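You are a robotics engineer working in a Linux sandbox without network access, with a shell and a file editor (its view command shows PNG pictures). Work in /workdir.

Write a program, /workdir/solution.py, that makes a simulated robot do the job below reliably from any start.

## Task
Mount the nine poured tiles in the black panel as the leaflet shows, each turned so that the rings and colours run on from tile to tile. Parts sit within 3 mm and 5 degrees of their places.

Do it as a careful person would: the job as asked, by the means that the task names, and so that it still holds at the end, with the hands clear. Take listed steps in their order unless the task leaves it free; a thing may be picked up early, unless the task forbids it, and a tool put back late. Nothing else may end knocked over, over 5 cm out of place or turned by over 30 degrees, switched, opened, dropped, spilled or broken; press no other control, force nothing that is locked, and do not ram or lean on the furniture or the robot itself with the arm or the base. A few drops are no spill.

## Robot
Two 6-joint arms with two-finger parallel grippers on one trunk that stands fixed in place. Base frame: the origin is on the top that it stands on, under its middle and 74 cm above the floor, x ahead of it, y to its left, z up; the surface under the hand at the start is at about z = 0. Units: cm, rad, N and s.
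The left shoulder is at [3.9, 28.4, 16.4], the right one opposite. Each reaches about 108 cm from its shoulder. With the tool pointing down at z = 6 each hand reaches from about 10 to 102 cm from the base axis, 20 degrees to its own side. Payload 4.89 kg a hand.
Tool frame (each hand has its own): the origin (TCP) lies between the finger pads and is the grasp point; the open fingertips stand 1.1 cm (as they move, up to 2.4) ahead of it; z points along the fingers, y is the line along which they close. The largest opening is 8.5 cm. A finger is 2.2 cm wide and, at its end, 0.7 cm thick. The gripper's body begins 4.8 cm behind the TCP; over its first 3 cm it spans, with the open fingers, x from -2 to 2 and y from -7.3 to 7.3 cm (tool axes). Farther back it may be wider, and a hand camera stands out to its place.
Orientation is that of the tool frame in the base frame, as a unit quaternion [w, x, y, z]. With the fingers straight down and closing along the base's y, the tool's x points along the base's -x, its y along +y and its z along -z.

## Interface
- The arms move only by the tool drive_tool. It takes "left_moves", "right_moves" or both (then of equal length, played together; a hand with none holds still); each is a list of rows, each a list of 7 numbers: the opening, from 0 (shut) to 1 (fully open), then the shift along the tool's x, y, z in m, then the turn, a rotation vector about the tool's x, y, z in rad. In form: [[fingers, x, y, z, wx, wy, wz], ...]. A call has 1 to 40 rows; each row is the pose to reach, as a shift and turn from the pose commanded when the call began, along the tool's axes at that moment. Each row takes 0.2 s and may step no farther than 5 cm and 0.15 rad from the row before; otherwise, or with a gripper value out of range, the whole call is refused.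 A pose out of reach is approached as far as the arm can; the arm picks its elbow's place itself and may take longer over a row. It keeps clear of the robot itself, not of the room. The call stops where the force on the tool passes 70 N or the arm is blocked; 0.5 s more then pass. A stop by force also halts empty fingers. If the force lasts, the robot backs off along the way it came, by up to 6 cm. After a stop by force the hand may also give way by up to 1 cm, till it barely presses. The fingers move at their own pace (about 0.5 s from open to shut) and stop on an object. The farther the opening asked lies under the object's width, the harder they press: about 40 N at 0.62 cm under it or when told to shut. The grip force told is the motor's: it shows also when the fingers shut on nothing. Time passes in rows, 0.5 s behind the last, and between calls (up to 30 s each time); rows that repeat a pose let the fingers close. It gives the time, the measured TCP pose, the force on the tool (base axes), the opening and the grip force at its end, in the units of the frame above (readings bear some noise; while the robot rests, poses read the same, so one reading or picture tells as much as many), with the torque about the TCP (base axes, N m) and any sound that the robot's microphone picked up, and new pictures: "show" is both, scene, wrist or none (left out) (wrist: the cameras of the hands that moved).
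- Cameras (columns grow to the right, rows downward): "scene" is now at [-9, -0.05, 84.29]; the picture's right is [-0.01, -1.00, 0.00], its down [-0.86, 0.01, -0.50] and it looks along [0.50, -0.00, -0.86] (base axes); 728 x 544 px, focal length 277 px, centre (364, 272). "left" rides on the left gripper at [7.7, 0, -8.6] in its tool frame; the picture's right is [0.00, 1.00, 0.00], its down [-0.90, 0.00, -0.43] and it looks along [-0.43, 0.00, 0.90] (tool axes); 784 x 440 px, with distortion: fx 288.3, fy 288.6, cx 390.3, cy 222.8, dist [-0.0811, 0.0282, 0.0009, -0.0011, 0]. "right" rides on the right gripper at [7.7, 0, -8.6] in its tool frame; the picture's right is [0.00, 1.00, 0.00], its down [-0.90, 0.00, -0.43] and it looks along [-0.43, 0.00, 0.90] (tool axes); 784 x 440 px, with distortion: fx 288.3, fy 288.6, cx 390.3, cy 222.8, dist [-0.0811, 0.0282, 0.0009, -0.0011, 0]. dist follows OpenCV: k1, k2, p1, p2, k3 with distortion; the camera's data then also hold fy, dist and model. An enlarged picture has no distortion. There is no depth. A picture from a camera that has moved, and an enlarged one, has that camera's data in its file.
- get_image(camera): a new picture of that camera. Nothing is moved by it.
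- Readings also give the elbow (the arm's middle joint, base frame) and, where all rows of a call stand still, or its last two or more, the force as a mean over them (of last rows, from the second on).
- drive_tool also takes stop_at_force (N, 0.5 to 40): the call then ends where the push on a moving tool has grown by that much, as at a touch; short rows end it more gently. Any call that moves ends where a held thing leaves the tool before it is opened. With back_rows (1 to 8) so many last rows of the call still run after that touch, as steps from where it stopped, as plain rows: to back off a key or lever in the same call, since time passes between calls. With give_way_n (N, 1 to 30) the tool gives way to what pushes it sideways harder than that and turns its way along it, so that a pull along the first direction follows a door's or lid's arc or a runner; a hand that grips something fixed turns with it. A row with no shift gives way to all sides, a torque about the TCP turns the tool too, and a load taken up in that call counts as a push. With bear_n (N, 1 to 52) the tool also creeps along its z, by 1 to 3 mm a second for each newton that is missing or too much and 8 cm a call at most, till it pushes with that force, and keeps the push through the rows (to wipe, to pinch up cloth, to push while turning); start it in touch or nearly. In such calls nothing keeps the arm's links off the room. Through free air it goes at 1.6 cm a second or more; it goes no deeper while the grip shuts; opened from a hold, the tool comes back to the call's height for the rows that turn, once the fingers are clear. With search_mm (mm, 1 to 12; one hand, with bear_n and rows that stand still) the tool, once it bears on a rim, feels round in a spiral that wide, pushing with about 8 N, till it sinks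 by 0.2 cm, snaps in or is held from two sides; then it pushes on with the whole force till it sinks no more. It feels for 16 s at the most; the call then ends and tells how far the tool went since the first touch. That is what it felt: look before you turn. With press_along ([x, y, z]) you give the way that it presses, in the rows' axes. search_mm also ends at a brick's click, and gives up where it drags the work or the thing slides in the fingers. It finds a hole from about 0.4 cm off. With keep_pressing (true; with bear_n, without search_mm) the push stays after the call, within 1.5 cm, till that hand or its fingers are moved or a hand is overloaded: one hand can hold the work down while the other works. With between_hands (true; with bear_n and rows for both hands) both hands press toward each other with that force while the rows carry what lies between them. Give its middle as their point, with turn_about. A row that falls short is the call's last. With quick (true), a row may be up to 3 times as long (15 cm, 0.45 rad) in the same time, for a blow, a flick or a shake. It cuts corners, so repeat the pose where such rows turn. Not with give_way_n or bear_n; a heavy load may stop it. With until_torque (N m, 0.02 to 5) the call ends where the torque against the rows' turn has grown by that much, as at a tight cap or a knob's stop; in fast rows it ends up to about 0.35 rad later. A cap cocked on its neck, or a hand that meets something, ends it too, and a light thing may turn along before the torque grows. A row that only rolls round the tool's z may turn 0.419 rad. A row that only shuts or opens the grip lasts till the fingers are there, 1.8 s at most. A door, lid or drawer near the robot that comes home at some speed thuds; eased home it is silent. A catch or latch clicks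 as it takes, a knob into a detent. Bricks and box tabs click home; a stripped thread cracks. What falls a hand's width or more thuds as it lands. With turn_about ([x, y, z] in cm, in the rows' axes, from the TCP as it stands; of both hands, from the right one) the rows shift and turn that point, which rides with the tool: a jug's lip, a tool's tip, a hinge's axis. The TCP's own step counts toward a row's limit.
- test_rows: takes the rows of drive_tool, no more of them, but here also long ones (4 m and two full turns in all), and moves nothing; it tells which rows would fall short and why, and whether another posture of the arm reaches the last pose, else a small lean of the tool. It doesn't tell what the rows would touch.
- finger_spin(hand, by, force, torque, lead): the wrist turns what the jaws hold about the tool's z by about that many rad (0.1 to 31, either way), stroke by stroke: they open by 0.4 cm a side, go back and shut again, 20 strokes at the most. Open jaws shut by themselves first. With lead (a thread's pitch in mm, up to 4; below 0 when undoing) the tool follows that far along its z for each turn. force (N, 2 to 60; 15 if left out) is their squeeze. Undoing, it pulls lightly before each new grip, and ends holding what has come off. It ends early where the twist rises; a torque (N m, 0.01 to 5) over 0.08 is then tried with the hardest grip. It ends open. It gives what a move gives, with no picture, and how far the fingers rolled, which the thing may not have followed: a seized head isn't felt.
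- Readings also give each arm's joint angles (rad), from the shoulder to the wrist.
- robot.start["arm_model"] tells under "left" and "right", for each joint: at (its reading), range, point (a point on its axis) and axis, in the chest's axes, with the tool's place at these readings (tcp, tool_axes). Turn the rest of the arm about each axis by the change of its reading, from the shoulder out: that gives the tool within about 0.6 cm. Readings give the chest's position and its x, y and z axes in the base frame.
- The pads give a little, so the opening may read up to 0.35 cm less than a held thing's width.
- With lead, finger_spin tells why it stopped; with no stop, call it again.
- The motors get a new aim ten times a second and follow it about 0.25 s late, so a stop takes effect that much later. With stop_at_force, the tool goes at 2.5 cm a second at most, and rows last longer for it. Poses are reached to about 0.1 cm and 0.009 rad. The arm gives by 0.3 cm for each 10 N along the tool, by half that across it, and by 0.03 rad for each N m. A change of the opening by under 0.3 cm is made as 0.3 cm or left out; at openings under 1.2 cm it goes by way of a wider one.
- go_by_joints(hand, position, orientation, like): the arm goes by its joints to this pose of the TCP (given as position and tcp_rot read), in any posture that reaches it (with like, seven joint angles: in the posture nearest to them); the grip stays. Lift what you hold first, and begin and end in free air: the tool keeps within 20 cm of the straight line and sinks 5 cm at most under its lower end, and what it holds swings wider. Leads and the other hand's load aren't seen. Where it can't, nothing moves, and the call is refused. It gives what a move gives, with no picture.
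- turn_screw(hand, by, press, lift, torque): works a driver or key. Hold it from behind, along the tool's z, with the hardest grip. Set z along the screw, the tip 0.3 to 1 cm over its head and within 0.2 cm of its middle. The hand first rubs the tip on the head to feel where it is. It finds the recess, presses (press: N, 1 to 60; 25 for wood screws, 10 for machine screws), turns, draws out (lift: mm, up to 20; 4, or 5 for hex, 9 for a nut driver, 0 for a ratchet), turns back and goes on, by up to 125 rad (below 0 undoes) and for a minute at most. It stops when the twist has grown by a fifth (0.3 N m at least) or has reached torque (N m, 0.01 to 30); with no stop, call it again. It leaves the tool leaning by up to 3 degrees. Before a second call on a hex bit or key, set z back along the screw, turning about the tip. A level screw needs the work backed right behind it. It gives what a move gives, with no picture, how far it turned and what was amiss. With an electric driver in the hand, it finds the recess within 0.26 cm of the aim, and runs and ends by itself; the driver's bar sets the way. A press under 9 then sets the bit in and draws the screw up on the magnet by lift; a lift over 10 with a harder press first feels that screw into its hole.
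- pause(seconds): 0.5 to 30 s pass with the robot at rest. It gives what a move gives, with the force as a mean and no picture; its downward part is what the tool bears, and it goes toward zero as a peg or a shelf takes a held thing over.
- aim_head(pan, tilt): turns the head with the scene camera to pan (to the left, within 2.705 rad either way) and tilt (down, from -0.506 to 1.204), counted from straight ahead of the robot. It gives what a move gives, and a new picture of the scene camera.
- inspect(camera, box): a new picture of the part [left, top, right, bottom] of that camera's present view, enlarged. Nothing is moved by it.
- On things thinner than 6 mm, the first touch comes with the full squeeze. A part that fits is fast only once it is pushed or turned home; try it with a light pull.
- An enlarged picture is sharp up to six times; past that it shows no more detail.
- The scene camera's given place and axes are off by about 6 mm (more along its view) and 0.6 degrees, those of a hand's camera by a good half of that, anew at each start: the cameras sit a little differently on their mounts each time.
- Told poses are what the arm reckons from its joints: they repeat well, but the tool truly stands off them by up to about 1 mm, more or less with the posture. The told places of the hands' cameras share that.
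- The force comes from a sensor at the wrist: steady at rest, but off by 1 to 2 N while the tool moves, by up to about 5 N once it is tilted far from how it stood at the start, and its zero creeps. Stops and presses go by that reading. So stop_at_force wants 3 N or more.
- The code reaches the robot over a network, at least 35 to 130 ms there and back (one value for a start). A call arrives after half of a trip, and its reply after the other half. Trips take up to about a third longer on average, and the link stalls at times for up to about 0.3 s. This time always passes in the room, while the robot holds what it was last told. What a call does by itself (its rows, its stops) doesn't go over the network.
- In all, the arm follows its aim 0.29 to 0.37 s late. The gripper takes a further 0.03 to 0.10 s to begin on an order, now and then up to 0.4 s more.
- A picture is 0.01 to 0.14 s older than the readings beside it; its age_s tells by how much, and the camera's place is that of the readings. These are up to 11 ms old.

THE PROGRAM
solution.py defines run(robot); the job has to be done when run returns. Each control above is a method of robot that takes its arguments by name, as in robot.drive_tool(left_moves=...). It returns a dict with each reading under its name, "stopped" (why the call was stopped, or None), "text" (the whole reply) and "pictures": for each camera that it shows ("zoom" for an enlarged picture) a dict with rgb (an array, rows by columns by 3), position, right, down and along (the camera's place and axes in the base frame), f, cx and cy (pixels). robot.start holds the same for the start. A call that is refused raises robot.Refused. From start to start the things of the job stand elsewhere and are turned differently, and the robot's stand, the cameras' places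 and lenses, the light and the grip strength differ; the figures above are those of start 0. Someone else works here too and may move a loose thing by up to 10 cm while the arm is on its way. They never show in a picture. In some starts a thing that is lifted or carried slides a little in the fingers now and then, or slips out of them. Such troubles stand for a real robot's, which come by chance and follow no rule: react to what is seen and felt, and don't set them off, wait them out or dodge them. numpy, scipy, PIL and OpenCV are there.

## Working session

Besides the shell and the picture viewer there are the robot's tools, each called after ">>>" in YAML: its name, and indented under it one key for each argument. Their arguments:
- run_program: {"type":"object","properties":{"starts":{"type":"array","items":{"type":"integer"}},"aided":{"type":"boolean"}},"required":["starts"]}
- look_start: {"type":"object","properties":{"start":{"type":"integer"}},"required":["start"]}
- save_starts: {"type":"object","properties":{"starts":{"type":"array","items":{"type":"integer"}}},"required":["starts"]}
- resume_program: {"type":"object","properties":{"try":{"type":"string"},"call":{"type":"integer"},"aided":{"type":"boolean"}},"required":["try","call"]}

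Start 0 reads:
time_s: 0.0
left_position: [51.86, 21.39, 25.49]
left_tcp_rot: [0.0, 0.0, 1.0, 0.0]
left_wrist_force: [0.0, 0.0, 0.0]
left_moment: [0.0, 0.0, 0.0]
left_grip_width: 8.51
left_grasp_force: 0.0
left_joint angles: [0.154, 0.009, 0.0, 1.799, 1.808, 1.571, 0.154]
left_elbow: [6.3, 41.29, 58.91]
right_position: [55.94, -25.32, 33.06]
right_tcp_rot: [0.0, -0.001, 1.0, 0.0]
right_wrist_force: [0.0, 0.0, 0.0]
right_moment: [0.0, 0.0, 0.0]
right_grip_width: 8.51
right_grasp_force: 0.0
right_joint angles: [0.065, 0.04, 0.0, 1.571, 1.611, 1.571, 0.065]
right_elbow: [7.7, -41.19, 58.9]
chest position: [0.0, 0.01, 16.41]
chest axes: [[1.0, 0.0, 0.0], [0.0, 1.0, 0.0], [0.0, 0.0, 1.0]]
head pan, tilt: [-0.005, 1.042]
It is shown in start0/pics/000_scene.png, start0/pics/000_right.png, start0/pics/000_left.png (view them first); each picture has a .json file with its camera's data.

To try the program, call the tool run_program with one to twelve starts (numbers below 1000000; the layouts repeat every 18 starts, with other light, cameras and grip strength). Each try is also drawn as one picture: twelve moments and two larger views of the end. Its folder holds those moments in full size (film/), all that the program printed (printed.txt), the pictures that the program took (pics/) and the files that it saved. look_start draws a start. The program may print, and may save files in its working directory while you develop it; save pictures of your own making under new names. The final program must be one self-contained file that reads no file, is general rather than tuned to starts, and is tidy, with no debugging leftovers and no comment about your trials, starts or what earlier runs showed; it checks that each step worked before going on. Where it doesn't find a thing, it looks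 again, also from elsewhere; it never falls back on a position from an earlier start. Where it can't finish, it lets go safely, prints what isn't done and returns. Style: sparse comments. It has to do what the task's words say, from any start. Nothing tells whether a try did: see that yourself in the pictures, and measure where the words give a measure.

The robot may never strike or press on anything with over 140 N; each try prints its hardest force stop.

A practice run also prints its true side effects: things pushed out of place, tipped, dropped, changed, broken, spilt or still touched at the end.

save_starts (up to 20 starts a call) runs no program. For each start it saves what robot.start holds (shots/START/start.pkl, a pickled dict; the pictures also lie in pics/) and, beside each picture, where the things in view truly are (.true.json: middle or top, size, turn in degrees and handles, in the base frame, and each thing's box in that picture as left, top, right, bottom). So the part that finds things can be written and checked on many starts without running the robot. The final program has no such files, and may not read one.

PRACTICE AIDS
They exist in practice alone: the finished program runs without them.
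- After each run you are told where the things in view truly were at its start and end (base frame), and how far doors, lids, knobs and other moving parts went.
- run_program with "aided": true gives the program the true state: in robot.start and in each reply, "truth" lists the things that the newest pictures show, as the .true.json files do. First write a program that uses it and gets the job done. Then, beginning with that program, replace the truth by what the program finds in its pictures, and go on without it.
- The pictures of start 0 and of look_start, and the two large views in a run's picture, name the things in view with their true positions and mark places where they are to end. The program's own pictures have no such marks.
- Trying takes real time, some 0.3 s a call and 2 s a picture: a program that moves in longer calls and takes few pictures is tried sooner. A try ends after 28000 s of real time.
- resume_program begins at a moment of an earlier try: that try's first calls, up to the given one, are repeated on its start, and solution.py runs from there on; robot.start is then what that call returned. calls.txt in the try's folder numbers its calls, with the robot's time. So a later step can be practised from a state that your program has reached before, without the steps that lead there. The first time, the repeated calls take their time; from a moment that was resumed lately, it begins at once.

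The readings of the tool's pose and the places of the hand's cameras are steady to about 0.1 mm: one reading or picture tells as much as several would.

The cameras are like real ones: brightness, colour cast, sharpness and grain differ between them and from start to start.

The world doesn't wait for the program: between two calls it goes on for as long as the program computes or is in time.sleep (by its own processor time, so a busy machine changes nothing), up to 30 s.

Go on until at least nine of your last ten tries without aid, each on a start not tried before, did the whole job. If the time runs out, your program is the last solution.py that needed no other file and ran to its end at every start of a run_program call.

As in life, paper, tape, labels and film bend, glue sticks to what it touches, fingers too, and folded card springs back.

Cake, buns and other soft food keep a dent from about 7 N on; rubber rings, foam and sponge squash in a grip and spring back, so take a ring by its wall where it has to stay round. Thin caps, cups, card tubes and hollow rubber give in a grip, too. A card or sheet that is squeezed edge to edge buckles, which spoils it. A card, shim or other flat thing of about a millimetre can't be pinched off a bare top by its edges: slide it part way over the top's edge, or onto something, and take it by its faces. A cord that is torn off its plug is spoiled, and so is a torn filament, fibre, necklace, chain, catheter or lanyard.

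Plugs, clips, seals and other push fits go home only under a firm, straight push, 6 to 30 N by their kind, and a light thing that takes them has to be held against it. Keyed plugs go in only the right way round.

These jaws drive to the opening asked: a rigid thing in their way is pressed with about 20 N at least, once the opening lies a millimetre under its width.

```bash
cd /workdir; ls -laR . | head -50; cat start0/pics/*.json; nproc; free -g; python3 -c "import cv2, scipy, numpy; print(cv2.__version__, scipy.__version__, numpy.__version__)"
```

```text
.:
total 16
drwxr-xr-x  4 agent agent 4096 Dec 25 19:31 .
drwxr-xr-x 22 root  root  4096 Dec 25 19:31 ..
drwxr-xr-x  2 agent agent 4096 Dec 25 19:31 pics
drwxr-xr-x  3 agent agent 4096 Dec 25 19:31 start0

./pics:
total 8
drwxr-xr-x 2 agent agent 4096 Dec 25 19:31 .
drwxr-xr-x 4 agent agent 4096 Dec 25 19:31 ..

./start0:
total 12
drwxr-xr-x 3 agent agent 4096 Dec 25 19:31 .
drwxr-xr-x 4 agent agent 4096 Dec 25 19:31 ..
drwxr-xr-x 2 agent agent 4096 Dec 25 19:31 pics

./start0/pics:
total 1284
drwxr-xr-x 2 agent agent   4096 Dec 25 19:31 .
drwxr-xr-x 3 agent agent   4096 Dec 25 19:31 ..
-rw-r--r-- 1 agent agent    272 Jan  1  1970 000_left.json
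-rw-r--r-- 1 agent agent 386658 Jan  1  1970 000_left.png
-rw-r--r-- 1 agent agent    273 Jan  1  1970 000_right.json
-rw-r--r-- 1 agent agent 420239 Jan  1  1970 000_right.png
-rw-r--r-- 1 agent agent    191 Jan  1  1970 000_scene.json
-rw-r--r-- 1 agent agent 481910 Jan  1  1970 000_scene.png
{"position": [44.2, 21.44, 34.04], "right": [-0.0001, 1.0, -0.0014], "down": [0.9025, 0.0006, 0.4308], "along": [0.4308, -0.0012, -0.9025], "f": 288.3, "cx": 390.3, "cy": 222.8, "fy": 288.6, "dist": [-0.0811, 0.0282, 0.0009, -0.0011, 0], "model": "radial", "age_s": 0.032}{"position": [48.27, -25.31, 41.59], "right": [-0.001, 1.0, -0.0014], "down": [0.9027, 0.0016, 0.4304], "along": [0.4304, -0.0008, -0.9027], "f": 288.3, "cx": 390.3, "cy": 222.8, "fy": 288.6, "dist": [-0.0811, 0.0282, 0.0009, -0.0011, 0], "model": "radial", "age_s": 0.018}{"position": [-9.0, -0.05, 84.29], "right": [-0.0059, -1.0, 0.0], "down": [-0.8633, 0.0051, -0.5046], "along": [0.5046, -0.003, -0.8633], "f": 276.6, "cx": 364.0, "cy": 272.0, "age_s": 0.033}2
               total        used        free      shared  buff/cache   available
Mem:               3           0           3           0           0           3
Swap:              0           0           0
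4.12.0 1.16.1 2.3.5
```

View /workdir/start0/pics/000_scene.png

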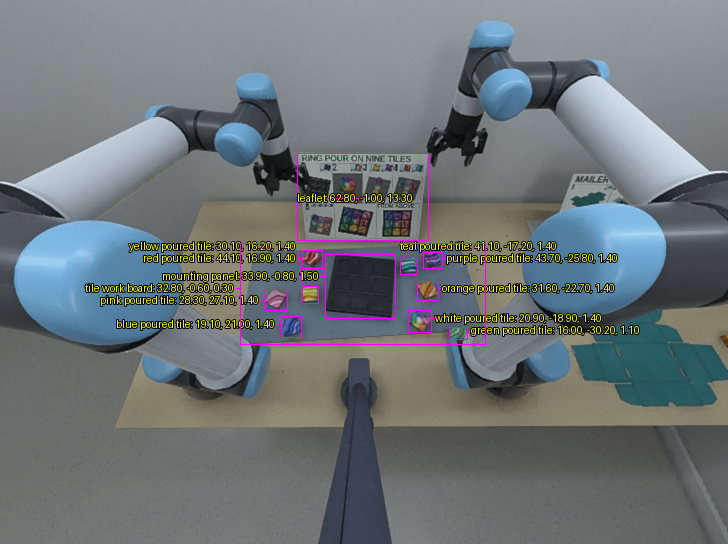

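View /workdir/start0/pics/000_right.png

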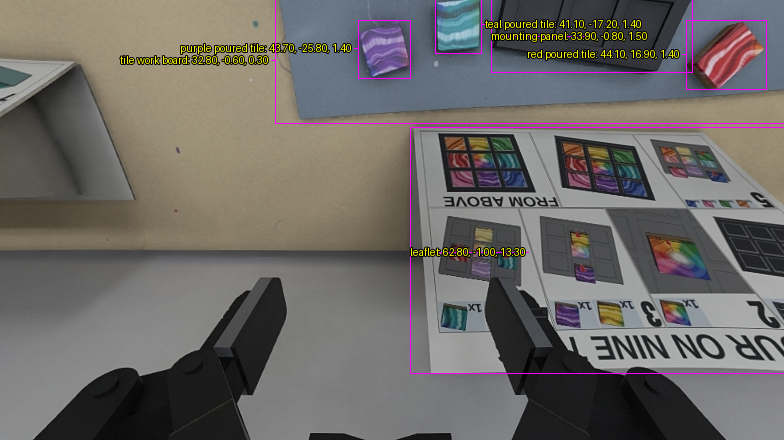

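View /workdir/start0/pics/000_left.png

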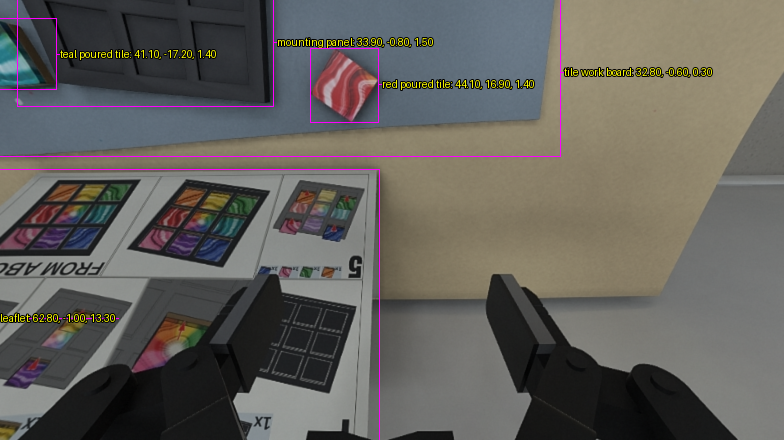

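>>> save_starts:
  starts: [0,1,2,3,4,5,6,7,8,9,10,11,12,13,14,15,16,17]

```text
shots/0: start.pkl, pics/000_scene.true.json, pics/000_right.true.json, pics/000_left.true.json
shots/1: start.pkl, pics/000_scene.true.json, pics/000_right.true.json, pics/000_left.true.json
shots/2: start.pkl, pics/000_scene.true.json, pics/000_right.true.json, pics/000_left.true.json
shots/3: start.pkl, pics/000_scene.true.json, pics/000_right.true.json, pics/000_left.true.json
shots/4: start.pkl, pics/000_scene.true.json, pics/000_right.true.json, pics/000_left.true.json
shots/5: start.pkl, pics/000_scene.true.json, pics/000_right.true.json, pics/000_left.true.json
shots/6: start.pkl, pics/000_scene.true.json, pics/000_right.true.json, pics/000_left.true.json
shots/7: start.pkl, pics/000_scene.true.json, pics/000_right.true.json, pics/000_left.true.json
shots/8: start.pkl, pics/000_scene.true.json, pics/000_right.true.json, pics/000_left.true.json
shots/9: start.pkl, pics/000_scene.true.json, pics/000_right.true.json, pics/000_left.true.json
shots/10: start.pkl, pics/000_scene.true.json, pics/000_right.true.json, pics/000_left.true.json
shots/11: start.pkl, pics/000_scene.true.json, pics/000_right.true.json, pics/000_left.true.json
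shots/12: start.pkl, pics/000_scene.true.json, pics/000_right.true.json, pics/000_left.true.json
shots/13: start.pkl, pics/000_scene.true.json, pics/000_right.true.json, pics/000_left.true.json
shots/14: start.pkl, pics/000_scene.true.json, pics/000_right.true.json, pics/000_left.true.json
shots/15: start.pkl, pics/000_scene.true.json, pics/000_right.true.json, pics/000_left.true.json
shots/16: start.pkl, pics/000_scene.true.json, pics/000_right.true.json, pics/000_left.true.json
shots/17: start.pkl, pics/000_scene.true.json, pics/000_right.true.json, pics/000_left.true.json
```

```bash
cd /workdir; ls -R shots/0; cat shots/0/pics/000_scene.true.json; python3 -c "
import pickle
s=pickle.load(open('shots/0/start.pkl','rb'))
for k,v in s.items():
    if k=='pictures':
        for c,p in v.items():
            print(c,{a:(b if a!='rgb' else b.shape) for a,b in p.items()})
    else: print(k,repr(v))
"
```

```text
shots/0:
pics
start.pkl

shots/0/pics:
000_left.json
000_left.png
000_left.true.json
000_right.json
000_right.png
000_right.true.json
000_scene.json
000_scene.png
000_scene.true.json
{"time_s": 0.0, "things": [{"name": "mounting panel", "centre": [33.9, -0.8, 1.5], "size": [21.2, 21.2, 1.7], "yaw": 174.0, "tilt": 0, "foot_top_z": [0.6, 2.3], "box": [325, 254, 395, 318]}, {"name": "blue poured tile", "centre": [19.1, 21.0, 1.4], "size": [5.0, 5.0, 1.5], "yaw": -72.0, "tilt": 0, "foot_top_z": [0.6, 2.1], "box": [281, 316, 301, 337]}, {"name": "purple poured tile", "centre": [43.7, -25.8, 1.4], "size": [5.0, 5.0, 1.5], "yaw": 106.0, "tilt": 0, "foot_top_z": [0.6, 2.1], "box": [423, 252, 442, 268]}, {"name": "pink poured tile", "centre": [28.3, 27.1, 1.4], "size": [5.0, 5.0, 1.5], "yaw": -25.0, "tilt": 0, "foot_top_z": [0.6, 2.1], "box": [265, 289, 287, 310]}, {"name":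 "teal poured tile", "centre": [41.1, -17.2, 1.4], "size": [5.0, 5.0, 1.5], "yaw": -174.0, "tilt": 0, "foot_top_z": [0.6, 2.1], "box": [400, 259, 417, 274]}, {"name": "white poured tile", "centre": [20.9, -18.9, 1.4], "size": [5.0, 5.0, 1.5], "yaw": -127.0, "tilt": 0, "foot_top_z": [0.6, 2.1], "box": [408, 310, 431, 332]}, {"name": "red poured tile", "centre": [44.1, 16.9, 1.4], "size": [5.0, 5.0, 1.5], "yaw": -125.0, "tilt": 0, "foot_top_z": [0.6, 2.1], "box": [302, 250, 322, 268]}, {"name": "green poured tile", "centre": [16.0, -30.2, 1.1], "size": [5.0, 5.0, 1.5], "yaw": -4.0, "tilt": 8, "foot_top_z": [0.0, 2.2], "box": [449, 327, 467, 339]}, {"name": "yellow poured tile", "centre": [30.1, 16.2, 1.4], "size": [5.0, 5.0, 1.5], "yaw": 97.0, "tilt": 0, "foot_top_z": [0.6, 2.1], "box": [302, 286, 318, 303]}, {"name": "orange poured tile", "centre": [31.6, -22.7, 1.4], "size": [5.0, 5.0, 1.5], "yaw": 109.0, "tilt": 0, "foot_top_z": [0.6, 2.1], "box": [417, 281, 438, 300]}, {"name": "leaflet", "centre": [62.8, -1.0, 13.3], "size": [42.0, 19.3, 26.5], "yaw": -90.0, "tilt": 0, "foot_top_z": [0.0, 26.5], "box": [297, 153, 428, 240]}, {"name": "tile work board", "centre": [32.8, -0.6, 0.3], "size": [76.0, 33.5, 0.6], "yaw": -86.0, "tilt": 0, "foot_top_z": [0.0, 0.6], "box": [240, 243, 485, 344]}]}stopped None
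text 'time_s: 0.0\nleft_position: [51.86, 21.39, 25.49]\nleft_tcp_rot: [0.0, 0.0, 1.0, 0.0]\nleft_wrist_force: [0.0, 0.0, 0.0]\nleft_moment: [0.0, 0.0, 0.0]\nleft_grip_width: 8.51\nleft_grasp_force: 0.0\nleft_joint angles: [0.154, 0.009, 0.0, 1.799, 1.808, 1.571, 0.154]\nleft_elbow: [6.3, 41.29, 58.91]\nright_position: [55.94, -25.32, 33.06]\nright_tcp_rot: [0.0, -0.001, 1.0, 0.0]\nright_wrist_force: [0.0, 0.0, 0.0]\nright_moment: [0.0, 0.0, 0.0]\nright_grip_width: 8.51\nright_grasp_force: 0.0\nright_joint angles: [0.065, 0.04, 0.0, 1.571, 1.611, 1.571, 0.065]\nright_elbow: [7.7, -41.19, 58.9]\nchest position: [0.0, 0.01, 16.41]\nchest axes: [[1.0, 0.0, 0.0], [0.0, 1.0, 0.0], [0.0, 0.0, 1.0]]\nhead pan, tilt: [-0.005, 1.042]'
time_s 0.0
left_position [51.86, 21.39, 25.49]
left_tcp_rot [0.0, 0.0, 1.0, 0.0]
left_wrist_force [0.0, 0.0, 0.0]
left_moment [0.0, 0.0, 0.0]
left_grip_width 8.51
left_grasp_force 0.0
left_joint angles [0.154, 0.009, 0.0, 1.799, 1.808, 1.571, 0.154]
left_elbow [6.3, 41.29, 58.91]
right_position [55.94, -25.32, 33.06]
right_tcp_rot [0.0, -0.001, 1.0, 0.0]
right_wrist_force [0.0, 0.0, 0.0]
right_moment [0.0, 0.0, 0.0]
right_grip_width 8.51
right_grasp_force 0.0
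right_joint angles [0.065, 0.04, 0.0, 1.571, 1.611, 1.571, 0.065]
right_elbow [7.7, -41.19, 58.9]
chest position [0.0, 0.01, 16.41]
chest axes [[1.0, 0.0, 0.0], [0.0, 1.0, 0.0], [0.0, 0.0, 1.0]]
head pan, tilt [-0.005, 1.042]
scene {'position': array([-9.000e+00, -5.000e-02,  8.429e+01]), 'right': array([-0.0059, -1.    ,  0.    ]), 'down': array([-0.8633,  0.0051, -0.5046]), 'along': array([ 0.5046, -0.003 , -0.8633]), 'f': 276.6, 'cx': 364.0, 'cy': 272.0, 'age_s': 0.033, 'rgb': (544, 728, 3)}
right {'position': array([ 48.27, -25.31,  41.59]), 'right': array([-0.001 ,  1.    , -0.0014]), 'down': array([0.9027, 0.0016, 0.4304]), 'along': array([ 4.304e-01, -8.000e-04, -9.027e-01]), 'f': 288.3, 'cx': 390.3, 'cy': 222.8, 'fy': 288.6, 'dist': array([-0.0811,  0.0282,  0.0009, -0.0011,  0.    ]), 'model': 'radial', 'age_s': 0.018, 'rgb': (440, 784, 3)}
left {'position': array([44.2 , 21.44, 34.04]), 'right': array([-1.0e-04,  1.0e+00, -1.4e-03]), 'down': array([9.025e-01, 6.000e-04, 4.308e-01]), 'along': array([ 0.4308, -0.0012, -0.9025]), 'f': 288.3, 'cx': 390.3, 'cy': 222.8, 'fy': 288.6, 'dist': array([-0.0811,  0.0282,  0.0009, -0.0011,  0.    ]), 'model': 'radial', 'age_s': 0.032, 'rgb': (440, 784, 3)}
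arm_model {'left': {'at': [0.15272, 0.00855, 0.0, 1.79926, 1.80816, 1.57097, 0.15289], 'range': [[-2.96706, 2.96706], [-1.65806, 1.95477], [0.0, 0.0], [0.03491, 2.86234], [-1.15192, 4.76475], [-2.96706, 2.96706], [-3.05433, 3.05433]], 'point': [[6.0, 42.0, 0.0], [3.9, 28.36, 0.0], [3.9, 28.36, 0.0], [6.25, 41.25, 42.5], [43.91, 35.45, 33.29], [41.98, 22.9, 33.29], [51.87, 21.38, 23.3]], 'axis': [[0.0, 0.0, -1.0], [0.1522, 0.9884, 0.0], [0.0, 0.0, 0.0], [0.1522, 0.9884, 0.0], [-0.1522, -0.9884, 0.0], [0.9884, -0.1522, 0.0002], [-0.0002, -0.0001, 1.0]], 'slides': [False, False, False, False, False, False, False], 'tcp': [51.87, 21.38, 9.09], 'tool_axes': [[-1.0, -0.0002, -0.0002], [-0.0002, 1.0, 0.0001], [0.0002, 0.0001, -1.0]]}, 'right': {'at': [0.06475, 0.04084, 0.0, 1.57062, 1.61146, 1.57062, 0.06388], 'range': [[-2.96706, 2.96706], [-1.65806, 1.95477], [0.0, 0.0], [0.03491, 2.86234], [-1.15192, 4.76475], [-2.96706, 2.96706], [-3.05433, 3.05433]], 'point': [[6.0, -42.0, 0.0], [5.11, -28.23, 0.0], [5.11, -28.23, 0.0], [7.69, -41.19, 42.47], [46.77, -38.65, 40.87], [45.95, -25.98, 40.87], [55.93, -25.33, 30.87]], 'axis': [[0.0, 0.0, 1.0], [-0.0647, 0.9979, 0.0], [0.0, 0.0, 0.0], [-0.0647, 0.9979, 0.0], [0.0647, -0.9979, 0.0], [-0.9979, -0.0647, 0.0001], [-0.0002, 0.0001, -1.0]], 'slides': [False, False, False, False, False, False, False], 'tcp': [55.93, -25.33, 16.66], 'tool_axes': [[-1.0, -0.0009, 0.0002], [-0.0009, 1.0, 0.0001], [-0.0002, 0.0001, -1.0]]}}
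```

```bash
cd /workdir; python3 -c "
import json,pickle
for i in range(18):
    s=pickle.load(open(f'shots/{i}/start.pkl','rb'))
    print('---',i,s['left_position'],s['right_position'],s['left_tcp_rot'],s['right_tcp_rot'],s['head pan, tilt'],s['pictures']['scene']['position'],s['pictures']['scene']['f'],s['pictures']['left']['f'],s['chest position'])
    t=json.load(open(f'shots/{i}/pics/000_scene.true.json'))
    for th in t['things']:
        print('   ',th['name'].replace(' poured tile',''),th['centre'],th['size'] if 'tile' not in th['name'] or 'board' in th['name'] or th['size']!=[5,5,1.5] else '',th['yaw'],th['tilt'] or '')
"
python3 -c "
import cv2,numpy as np
ims=[cv2.imread(f'/workdir/shots/{i}/pics/000_scene.png')[100:400,180:560] for i in range(18)]
ims=[cv2.resize(i,None,fx=1.5,fy=1.5,interpolation=cv2.INTER_CUBIC) for i in ims]
for k in range(2):
    cv2.imwrite(f'/tmp/m{k}.png',np.vstack([np.hstack(ims[9*k+3*r:9*k+3*r+3]) for r in range(3)]))
"
```

```text
--- 0 [51.86, 21.39, 25.49] [55.94, -25.32, 33.06] [0.0, 0.0, 1.0, 0.0] [0.0, -0.001, 1.0, 0.0] [-0.005, 1.042] [-9.000e+00 -5.000e-02  8.429e+01] 276.6 288.3 [0.0, 0.01, 16.41]
    mounting panel [33.9, -0.8, 1.5] [21.2, 21.2, 1.7] 174.0 
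    blue [19.1, 21.0, 1.4]  -72.0 
    purple [43.7, -25.8, 1.4]  106.0 
    pink [28.3, 27.1, 1.4]  -25.0 
    teal [41.1, -17.2, 1.4]  -174.0 
    white [20.9, -18.9, 1.4]  -127.0 
    red [44.1, 16.9, 1.4]  -125.0 
    green [16.0, -30.2, 1.1]  -4.0 8
    yellow [30.1, 16.2, 1.4]  97.0 
    orange [31.6, -22.7, 1.4]  109.0 
    leaflet [62.8, -1.0, 13.3] [42.0, 19.3, 26.5] -90.0 
    tile work board [32.8, -0.6, 0.3] [76.0, 33.5, 0.6] -86.0 
--- 1 [55.59, 7.18, 32.58] [61.13, -40.81, 24.95] [0.0, 0.001, 1.0, 0.0] [0.0, 0.0, 1.0, 0.0] [-0.223, 1.145] [-9.92 -1.38 83.61] 343.8 288.3 [0.01, 0.0, 16.4]
    mounting panel [27.1, -6.0, 1.5] [21.2, 21.2, 1.7] -90.0 
    blue [11.5, 1.5, 1.1]  -28.0 6
    purple [32.8, -39.3, 1.4]  -15.0 
    pink [26.5, 23.9, 1.4]  -10.0 
    teal [41.5, -27.0, 1.4]  40.0 
    white [1.9, -16.3, 0.8]  -11.0 
    red [42.2, 11.4, 1.4]  155.0 
    green [19.4, -24.4, 1.4]  -65.0 
    yellow [28.6, 11.0, 1.4]  93.0 
    orange [27.8, -24.4, 1.4]  8.0 
    leaflet [57.8, -6.0, 13.3] [42.0, 19.3, 26.5] -90.0 
    tile work board [30.4, -6.0, 0.3] [76.0, 33.5, 0.6] -90.0 
--- 2 [58.36, 35.44, 32.94] [54.23, -14.27, 31.14] [0.0, 0.0, 1.0, 0.0] [0.0, 0.0, 1.0, 0.0] [0.028, 1.189] [-10.1    0.16  83.34] 365.1 288.3 [-0.01, -0.01, 16.39]
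    mounting panel [27.1, 4.0, 1.5] [21.2, 21.2, 1.7] -90.0 
    blue [15.0, 27.3, 1.4]  143.0 
    purple [36.7, -25.0, 1.4]  -155.0 
    pink [24.0, 28.6, 1.4]  -66.0 
    teal [41.8, -12.6, 1.4]  159.0 
    white [5.7, -13.1, 0.8]  -164.0 
    red [42.4, 22.8, 1.4]  179.0 
    green [21.7, -24.7, 1.4]  2.0 
    yellow [28.6, 21.0, 1.4]  93.0 
    orange [42.7, 2.3, 1.4]  30.0 
    leaflet [57.8, 4.0, 13.3] [42.0, 19.3, 26.5] -90.0 
    tile work board [30.3, 4.0, 0.3] [76.0, 33.5, 0.6] -90.0 
--- 3 [65.72, 38.94, 31.4] [58.06, -12.98, 30.08] [0.001, 0.001, 1.0, 0.0] [0.0, 0.0, 1.0, 0.0] [0.014, 1.112] [-9.51  0.09 83.81] 314.3 288.3 [0.0, -0.03, 16.41]
    mounting panel [32.1, -1.0, 1.5] [21.2, 21.2, 1.7] -90.0 
    blue [16.3, 12.9, 1.1]  -93.0 7
    purple [49.0, -8.6, 1.4]  -8.0 
    pink [35.5, 31.3, 1.4]  -161.0 
    teal [47.3, 2.5, 1.4]  -165.0 
    white [24.3, -22.5, 1.4]  -84.0 
    red [42.0, 20.3, 1.4]  14.0 
    green [27.9, -31.8, 1.4]  -11.0 
    yellow [31.7, 20.5, 1.4]  168.0 
    orange [37.7, -23.1, 1.4]  -115.0 
    leaflet [62.8, -1.0, 13.3] [42.0, 19.3, 26.5] -90.0 
    tile work board [35.3, -1.0, 0.3] [76.0, 33.5, 0.6] -90.0 
--- 4 [54.52, 13.35, 28.56] [52.32, -34.05, 30.61] [-0.001, 0.002, 1.0, 0.0] [-0.001, 0.001, 1.0, 0.0] [0.047, 1.152] [-9.82  0.29 83.56] 353.8 288.3 [0.02, -0.0, 16.4]
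    mounting panel [35.1, -1.8, 1.5] [21.2, 21.2, 1.7] -9.0 
    blue [11.4, 11.2, 0.8]  -26.0 
    purple [33.3, -30.8, 1.4]  -93.0 
    pink [37.0, 30.2, 1.4]  72.0 
    teal [40.3, -21.3, 1.4]  169.0 
    white [15.0, -15.5, 1.1]  157.0 6
    red [41.1, 18.6, 1.4]  139.0 
    green [17.9, -30.3, 1.4]  -2.0 
    yellow [33.0, 17.8, 1.4]  84.0 
    orange [32.4, -18.4, 1.4]  -86.0 
    leaflet [63.1, -0.9, 13.3] [42.0, 19.3, 26.5] -89.0 
    tile work board [33.7, -1.3, 0.3] [76.0, 33.5, 0.6] -88.0 
--- 5 [55.59, 45.23, 30.83] [61.14, -12.57, 27.84] [-0.001, 0.0, 1.0, -0.001] [0.001, 0.0, 1.0, 0.0] [0.246, 1.1] [-9.62  1.61 83.89] 306.7 288.3 [0.01, -0.0, 16.4]
    mounting panel [32.0, 9.0, 1.5] [21.2, 21.2, 1.7] -90.0 
    blue [25.4, 32.4, 1.4]  -3.0 
    purple [36.5, -22.3, 1.4]  -25.0 
    pink [36.4, 36.8, 1.4]  69.0 
    teal [47.7, 13.1, 1.4]  -86.0 
    white [19.0, -7.0, 1.4]  116.0 
    red [41.4, 28.2, 1.4]  -163.0 
    green [21.7, -15.2, 1.4]  -74.0 
    yellow [27.9, 24.6, 1.4]  34.0 
    orange [41.2, -10.9, 1.4]  -137.0 
    leaflet [63.1, 7.9, 13.3] [42.0, 19.3, 26.5] -89.0 
    tile work board [35.3, 9.0, 0.3] [76.0, 33.5, 0.6] -90.0 
--- 6 [50.98, 23.47, 32.04] [61.69, -28.18, 30.67] [0.0, -0.001, 1.0, 0.0] [0.0, 0.0, 1.0, 0.0] [-0.119, 1.159] [-9.91 -0.73 83.53] 291.1 288.3 [0.01, 0.0, 16.4]
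    mounting panel [30.2, -3.4, 1.5] [21.2, 21.2, 1.7] -88.0 
    blue [23.2, 24.1, 1.4]  96.0 
    purple [42.5, -30.6, 1.4]  85.0 
    pink [33.3, 30.9, 1.4]  -175.0 
    teal [45.7, -5.2, 1.4]  -123.0 
    white [9.2, -12.7, 0.8]  -55.0 
    red [44.7, 18.4, 1.4]  -127.0 
    green [27.0, -37.9, 1.4]  -24.0 
    yellow [31.1, 13.7, 1.4]  95.0 
    orange [32.3, -20.3, 1.4]  -86.0 
    leaflet [62.8, -1.0, 13.3] [42.0, 19.3, 26.5] -90.0 
    tile work board [33.4, -3.2, 0.3] [76.0, 33.5, 0.6] -88.0 
--- 7 [58.74, 17.34, 26.17] [54.34, -26.09, 26.24] [0.0, 0.0, 1.0, 0.0] [0.0, -0.001, 1.0, 0.0] [-0.061, 1.141] [-9.75 -0.39 83.62] 354.1 288.3 [0.01, -0.01, 16.39]
    mounting panel [30.8, 1.6, 1.5] [21.2, 21.2, 1.7] -92.0 
    blue [19.7, 28.6, 1.4]  166.0 
    purple [40.0, -29.3, 1.4]  -143.0 
    pink [37.6, 32.6, 1.4]  43.0 
    teal [38.9, -14.0, 1.4]  -87.0 
    white [14.5, -12.5, 1.1]  120.0 6
    red [44.1, 17.9, 1.4]  -89.0 
    green [20.3, -24.0, 1.4]  131.0 
    yellow [26.7, 17.6, 1.4]  7.0 
    orange [31.8, -15.4, 1.4]  -90.0 
    leaflet [62.8, -1.0, 13.3] [42.0, 19.3, 26.5] -90.0 
    tile work board [34.0, 1.5, 0.3] [76.0, 33.5, 0.6] -92.0 
--- 8 [50.32, 53.01, 28.19] [55.49, -8.36, 26.53] [0.0, 0.0, 1.0, 0.0] [0.0, 0.0, 1.0, 0.0] [0.208, 1.107] [-9.61  1.34 83.85] 298.3 288.3 [-0.0, 0.0, 16.4]
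    mounting panel [32.1, 14.0, 1.5] [21.2, 21.2, 1.7] -90.0 
    purple [29.1, -19.6, 1.4]  8.0 
    pink [30.0, 38.3, 1.4]  -80.0 
    teal [47.7, 1.5, 1.4]  67.0 
    white [12.7, 27.2, 0.8]  -6.0 
    red [46.5, 31.5, 1.4]  137.0 
    green [15.9, 4.8, 1.1]  -48.0 6
    yellow [33.6, 31.0, 1.4]  93.0 
    orange [33.6, -3.0, 1.4]  -88.0 
    leaflet [62.8, 14.0, 13.3] [42.0, 19.3, 26.5] -90.0 
    tile work board [35.3, 14.0, 0.3] [76.0, 33.5, 0.6] -90.0 
--- 9 [56.11, 27.47, 33.18] [55.95, -27.7, 32.08] [0.001, 0.001, 1.0, 0.001] [0.0, -0.001, 1.0, 0.0] [-0.082, 1.133] [-9.69 -0.52 83.68] 285.9 288.3 [-0.0, 0.02, 16.42]
    mounting panel [31.8, 4.7, 1.5] [21.2, 21.2, 1.7] -90.0 
    blue [20.7, 31.2, 1.4]  -14.0 
    purple [40.5, -22.3, 1.4]  63.0 
    pink [39.9, 30.4, 1.4]  -34.0 
    teal [45.9, -13.9, 1.4]  -71.0 
    white [16.3, 9.6, 1.1]  59.0 6
    red [31.0, 19.5, 1.4]  -96.0 
    green [27.7, -23.7, 1.4]  44.0 
    yellow [46.7, 12.8, 1.4]  -96.0 
    orange [28.3, -11.0, 1.4]  -132.0 
    leaflet [62.8, 4.0, 13.3] [42.0, 19.3, 26.5] -90.0 
--- 10 [63.42, 33.6, 32.09] [59.13, -17.53, 31.66] [0.0, 0.0, 1.0, 0.0] [0.0, 0.0, 1.0, 0.0] [0.204, 1.145] [-9.89  1.27 83.6 ] 365.7 288.3 [-0.01, -0.01, 16.4]
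    mounting panel [27.1, 9.0, 1.5] [21.2, 21.2, 1.7] -90.0 
    blue [17.5, 27.9, 1.4]  169.0 
    purple [23.9, -22.5, 1.4]  5.0 
    pink [33.2, 35.6, 1.4]  151.0 
    teal [40.3, -8.0, 1.4]  57.0 
    white [11.9, -0.4, 1.1]  -9.0 8
    red [41.7, 11.4, 1.4]  2.0 
    green [14.8, -10.5, 1.4]  -88.0 
    yellow [37.2, 25.9, 1.4]  10.0 
    orange [30.5, -7.3, 1.4]  -76.0 
    leaflet [57.8, 9.0, 13.3] [42.0, 19.3, 26.5] -90.0 
--- 11 [56.57, 26.84, 34.24] [57.94, -23.66, 26.04] [-0.001, -0.001, 1.0, -0.001] [0.001, -0.001, 1.0, 0.001] [0.037, 1.18] [-10.04   0.22  83.38] 290.6 288.3 [-0.0, 0.02, 16.4]
    mounting panel [27.1, 4.0, 1.5] [21.2, 21.2, 1.7] -90.0 
    blue [6.4, 12.5, 0.8]  70.0 
    purple [32.7, -27.1, 1.4]  99.0 
    pink [33.0, 28.8, 1.4]  -32.0 
    teal [42.7, -15.3, 1.4]  -60.0 
    white [9.4, -4.9, 0.8]  -9.0 
    red [37.6, 21.0, 1.4]  -87.0 
    green [15.0, -22.1, 1.4]  74.0 
    yellow [28.6, 21.0, 1.4]  93.0 
    orange [42.7, -6.5, 1.4]  -132.0 
    leaflet [57.8, 4.0, 13.3] [42.0, 19.3, 26.5] -90.0 
--- 12 [59.39, 43.41, 33.44] [54.32, -13.99, 29.61] [-0.001, 0.0, 1.0, 0.0] [0.0, 0.0, 1.0, 0.0] [0.148, 1.138] [-9.77  0.93 83.65] 357.3 288.3 [0.0, -0.01, 16.4]
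    mounting panel [28.1, 8.7, 1.5] [21.2, 21.2, 1.7] -92.0 
    purple [37.1, -21.7, 1.4]  168.0 
    pink [30.2, 37.0, 1.4]  164.0 
    teal [41.8, -10.1, 1.4]  61.0 
    white [11.0, -20.2, 1.1]  19.0 6
    red [35.2, 28.9, 1.4]  174.0 
    green [20.6, -19.0, 1.4]  64.0 
    yellow [44.1, 15.3, 1.4]  35.0 
    orange [29.0, -8.3, 1.4]  -90.0 
    leaflet [61.3, -0.1, 13.3] [42.0, 19.3, 26.5] -92.0 
    tile work board [31.4, 8.6, 0.3] [76.0, 33.5, 0.6] -92.0 
--- 13 [56.79, 39.1, 34.76] [53.1, -18.1, 25.67] [-0.001, -0.001, 1.0, 0.0] [0.0, 0.0, 1.0, 0.0] [0.253, 1.117] [-9.77  1.62 83.78] 354.9 288.3 [0.01, 0.02, 16.41]
    mounting panel [30.5, 9.0, 1.5] [21.2, 21.2, 1.7] -88.0 
    blue [23.1, 37.9, 1.4]  -168.0 
    purple [36.3, -17.0, 1.4]  135.0 
    pink [31.5, 42.0, 1.4]  65.0 
    teal [47.4, -10.6, 1.4]  18.0 
    white [11.1, -6.5, 0.8]  165.0 
    red [44.9, 21.8, 1.4]  -72.0 
    green [18.3, -15.9, 1.4]  -65.0 
    yellow [35.9, 26.5, 1.4]  178.0 
    orange [32.6, -8.0, 1.4]  -86.0 
    leaflet [62.8, 9.0, 13.3] [42.0, 19.3, 26.5] -90.0 
    tile work board [33.7, 9.1, 0.3] [76.0, 33.5, 0.6] -88.0 
--- 14 [52.39, 20.17, 31.07] [64.01, -30.05, 29.08] [0.0, -0.001, 1.0, 0.0] [0.0, 0.0, 1.0, 0.0] [0.093, 1.028] [-8.94  0.64 84.39] 307.1 288.3 [0.01, -0.0, 16.39]
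    mounting panel [30.2, 2.9, 1.5] [21.2, 21.2, 1.7] -11.0 
    blue [17.8, 25.0, 1.3]  24.0 10
    purple [34.3, -25.8, 1.4]  101.0 
    pink [37.9, 27.1, 1.4]  114.0 
    teal [46.9, -15.9, 1.4]  -22.0 
    white [24.4, -14.5, 1.4]  -4.0 
    red [47.2, 9.4, 1.4]  154.0 
    green [19.6, -23.6, 1.4]  -98.0 
    yellow [33.2, 19.5, 1.4]  93.0 
    orange [33.4, -14.5, 1.4]  -88.0 
    leaflet [62.8, -1.0, 13.3] [42.0, 19.3, 26.5] -90.0 
    tile work board [35.0, 2.5, 0.3] [76.0, 33.5, 0.6] -90.0 
--- 15 [50.68, 42.28, 34.41] [55.61, -7.39, 34.82] [0.0, 0.0, 1.0, 0.0] [0.0, 0.0, 1.0, 0.0] [0.173, 1.136] [-9.79  1.08 83.65] 329.0 288.3 [0.01, 0.0, 16.41]
    mounting panel [32.2, 15.5, 1.5] [21.2, 21.2, 1.7] 91.0 
    purple [33.6, -12.4, 1.4]  -132.0 
    pink [42.9, 43.0, 1.4]  144.0 
    teal [43.8, -1.9, 1.4]  70.0 
    white [13.4, 16.6, 1.1]  56.0 5
    red [41.7, 33.1, 1.4]  -128.0 
    green [21.2, -10.1, 1.4]  -92.0 
    yellow [31.3, 32.5, 1.4]  -164.0 
    orange [26.7, -0.7, 1.4]  -141.0 
    leaflet [62.8, 14.0, 13.3] [42.0, 19.3, 26.5] -90.0 
--- 16 [60.62, 34.02, 32.23] [54.69, -12.45, 32.79] [0.0, 0.0, 1.0, 0.0] [0.0, 0.0, 1.0, 0.0] [0.145, 1.143] [-9.82  0.9  83.61] 343.0 288.3 [-0.01, 0.01, 16.41]
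    mounting panel [32.0, 9.0, 1.5] [21.2, 21.2, 1.7] -90.0 
    blue [23.8, 33.8, 1.4]  91.0 
    purple [28.4, -22.2, 1.4]  71.0 
    pink [40.7, 40.4, 1.4]  -154.0 
    teal [35.7, -6.3, 1.4]  69.0 
    white [10.7, 2.9, 0.8]  63.0 
    red [47.0, 28.4, 1.4]  31.0 
    green [20.2, -21.0, 1.4]  47.0 
    yellow [39.2, 23.6, 1.4]  95.0 
    orange [48.1, 12.5, 1.4]  173.0 
    leaflet [62.8, 9.0, 13.3] [42.0, 19.3, 26.5] -90.0 
    tile work board [35.3, 9.0, 0.3] [76.0, 33.5, 0.6] -90.0 
--- 17 [50.98, 32.09, 24.6] [52.98, -18.42, 30.65] [0.0, 0.0, 1.0, 0.0] [0.0, 0.0, 1.0, 0.0] [0.206, 1.152] [-9.94  1.26 83.56] 282.3 288.3 [0.01, -0.03, 16.39]
    mounting panel [27.1, 4.0, 1.5] [21.2, 21.2, 1.7] -90.0 
    blue [11.1, 23.5, 1.1]  66.0 6
    purple [28.1, -22.2, 1.4]  -89.0 
    pink [37.0, 34.4, 1.4]  -76.0 
    teal [36.6, -17.4, 1.4]  5.0 
    white [17.5, -28.4, 1.4]  -7.0 
    red [42.3, 25.9, 1.4]  -16.0 
    green [17.8, -11.4, 1.4]  -164.0 
    yellow [26.0, 24.2, 1.4]  -30.0 
    orange [42.6, 4.0, 1.4]  86.0 
    leaflet [58.1, 3.2, 13.3] [42.0, 19.3, 26.5] -90.0 
    tile work board [30.3, 4.0, 0.3] [76.0, 33.5, 0.6] -90.0 
```

View /tmp/m0.png

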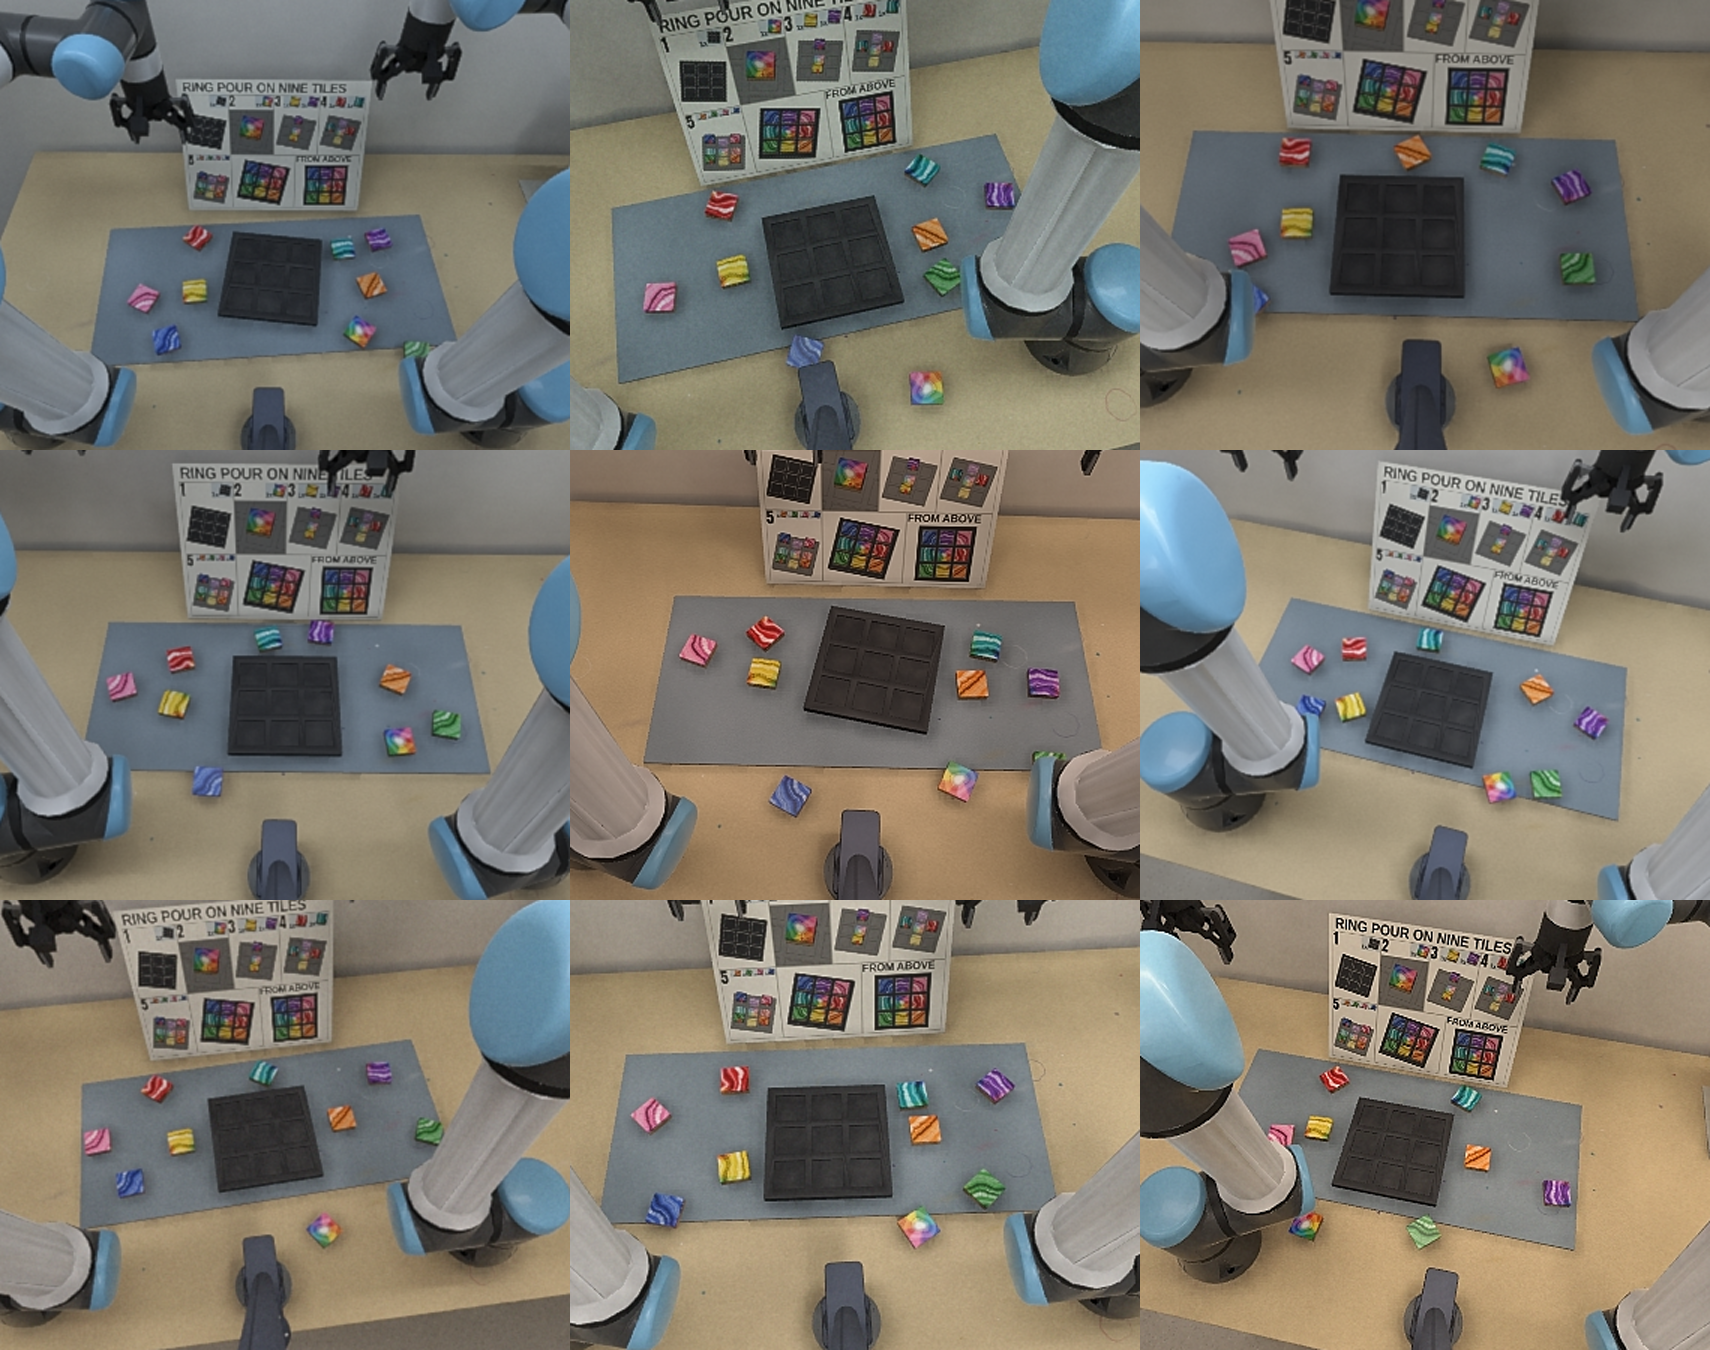

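View /tmp/m1.png

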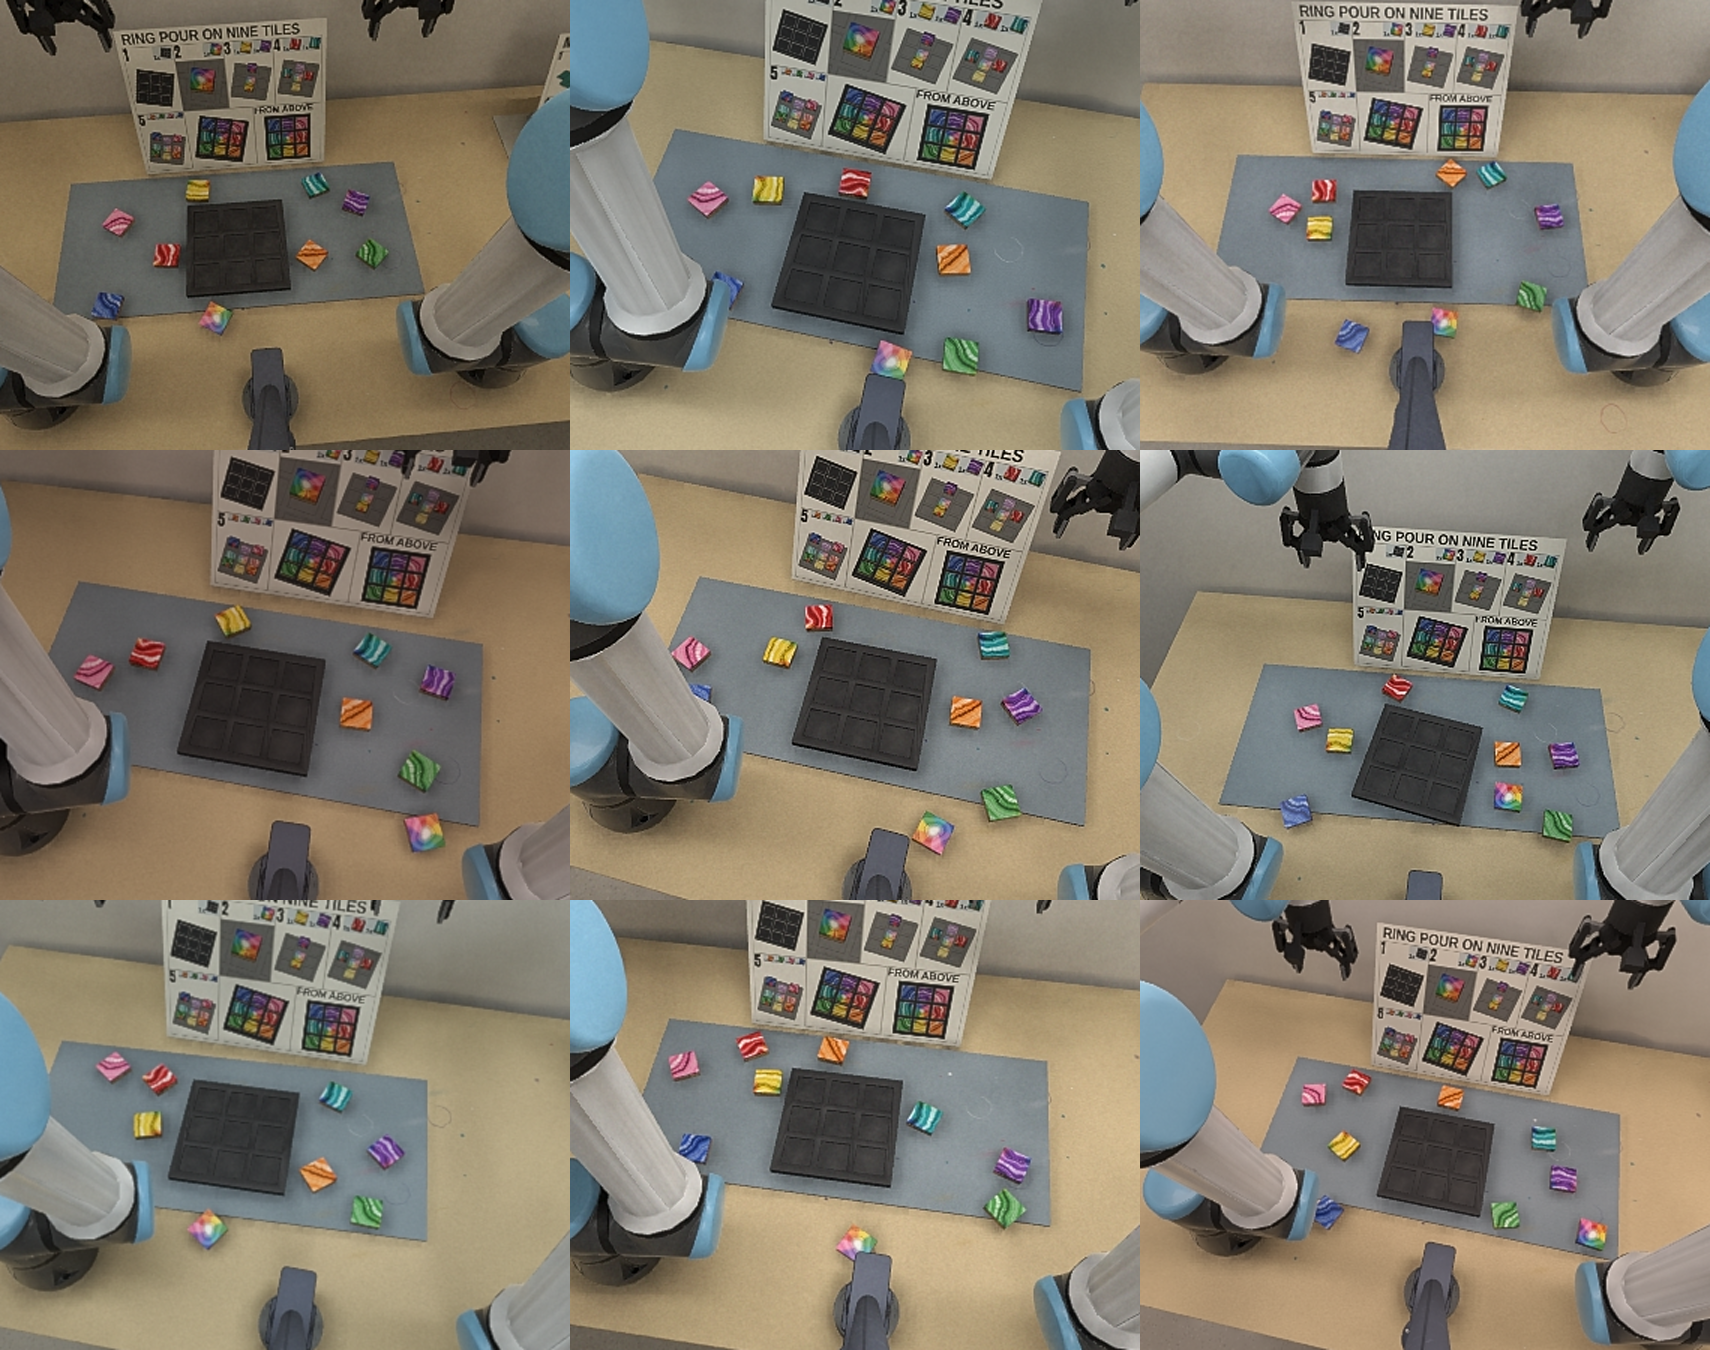

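```bash
cd /workdir; cat > solution.py <<'EOF'
import numpy as np, pickle
def run(robot):
    r = robot.inspect(camera="scene", box=[290,145,440,250])
    print(r['text']); print({k:(v if k!='rgb' else v.shape) for k,v in r['pictures']['zoom'].items()})
    r = robot.inspect(camera="scene", box=[310,245,410,325])
    r = robot.inspect(camera="right", box=[420,120,560,210])
    print(r['text']); print({k:(v if k!='rgb' else v.shape) for k,v in r['pictures']['zoom'].items()})
    r = robot.inspect(camera="right", box=[410,120,784,380])
    r = robot.inspect(camera="left", box=[290,30,400,140])
    print(r['text']); print({k:(v if k!='rgb' else v.shape) for k,v in r['pictures']['zoom'].items()})
    r = robot.inspect(camera="left", box=[0,0,290,120])
    print(r.keys())
    print(r.get('truth'))
    print(dir(robot))
EOF
```

```text
(no output)
```

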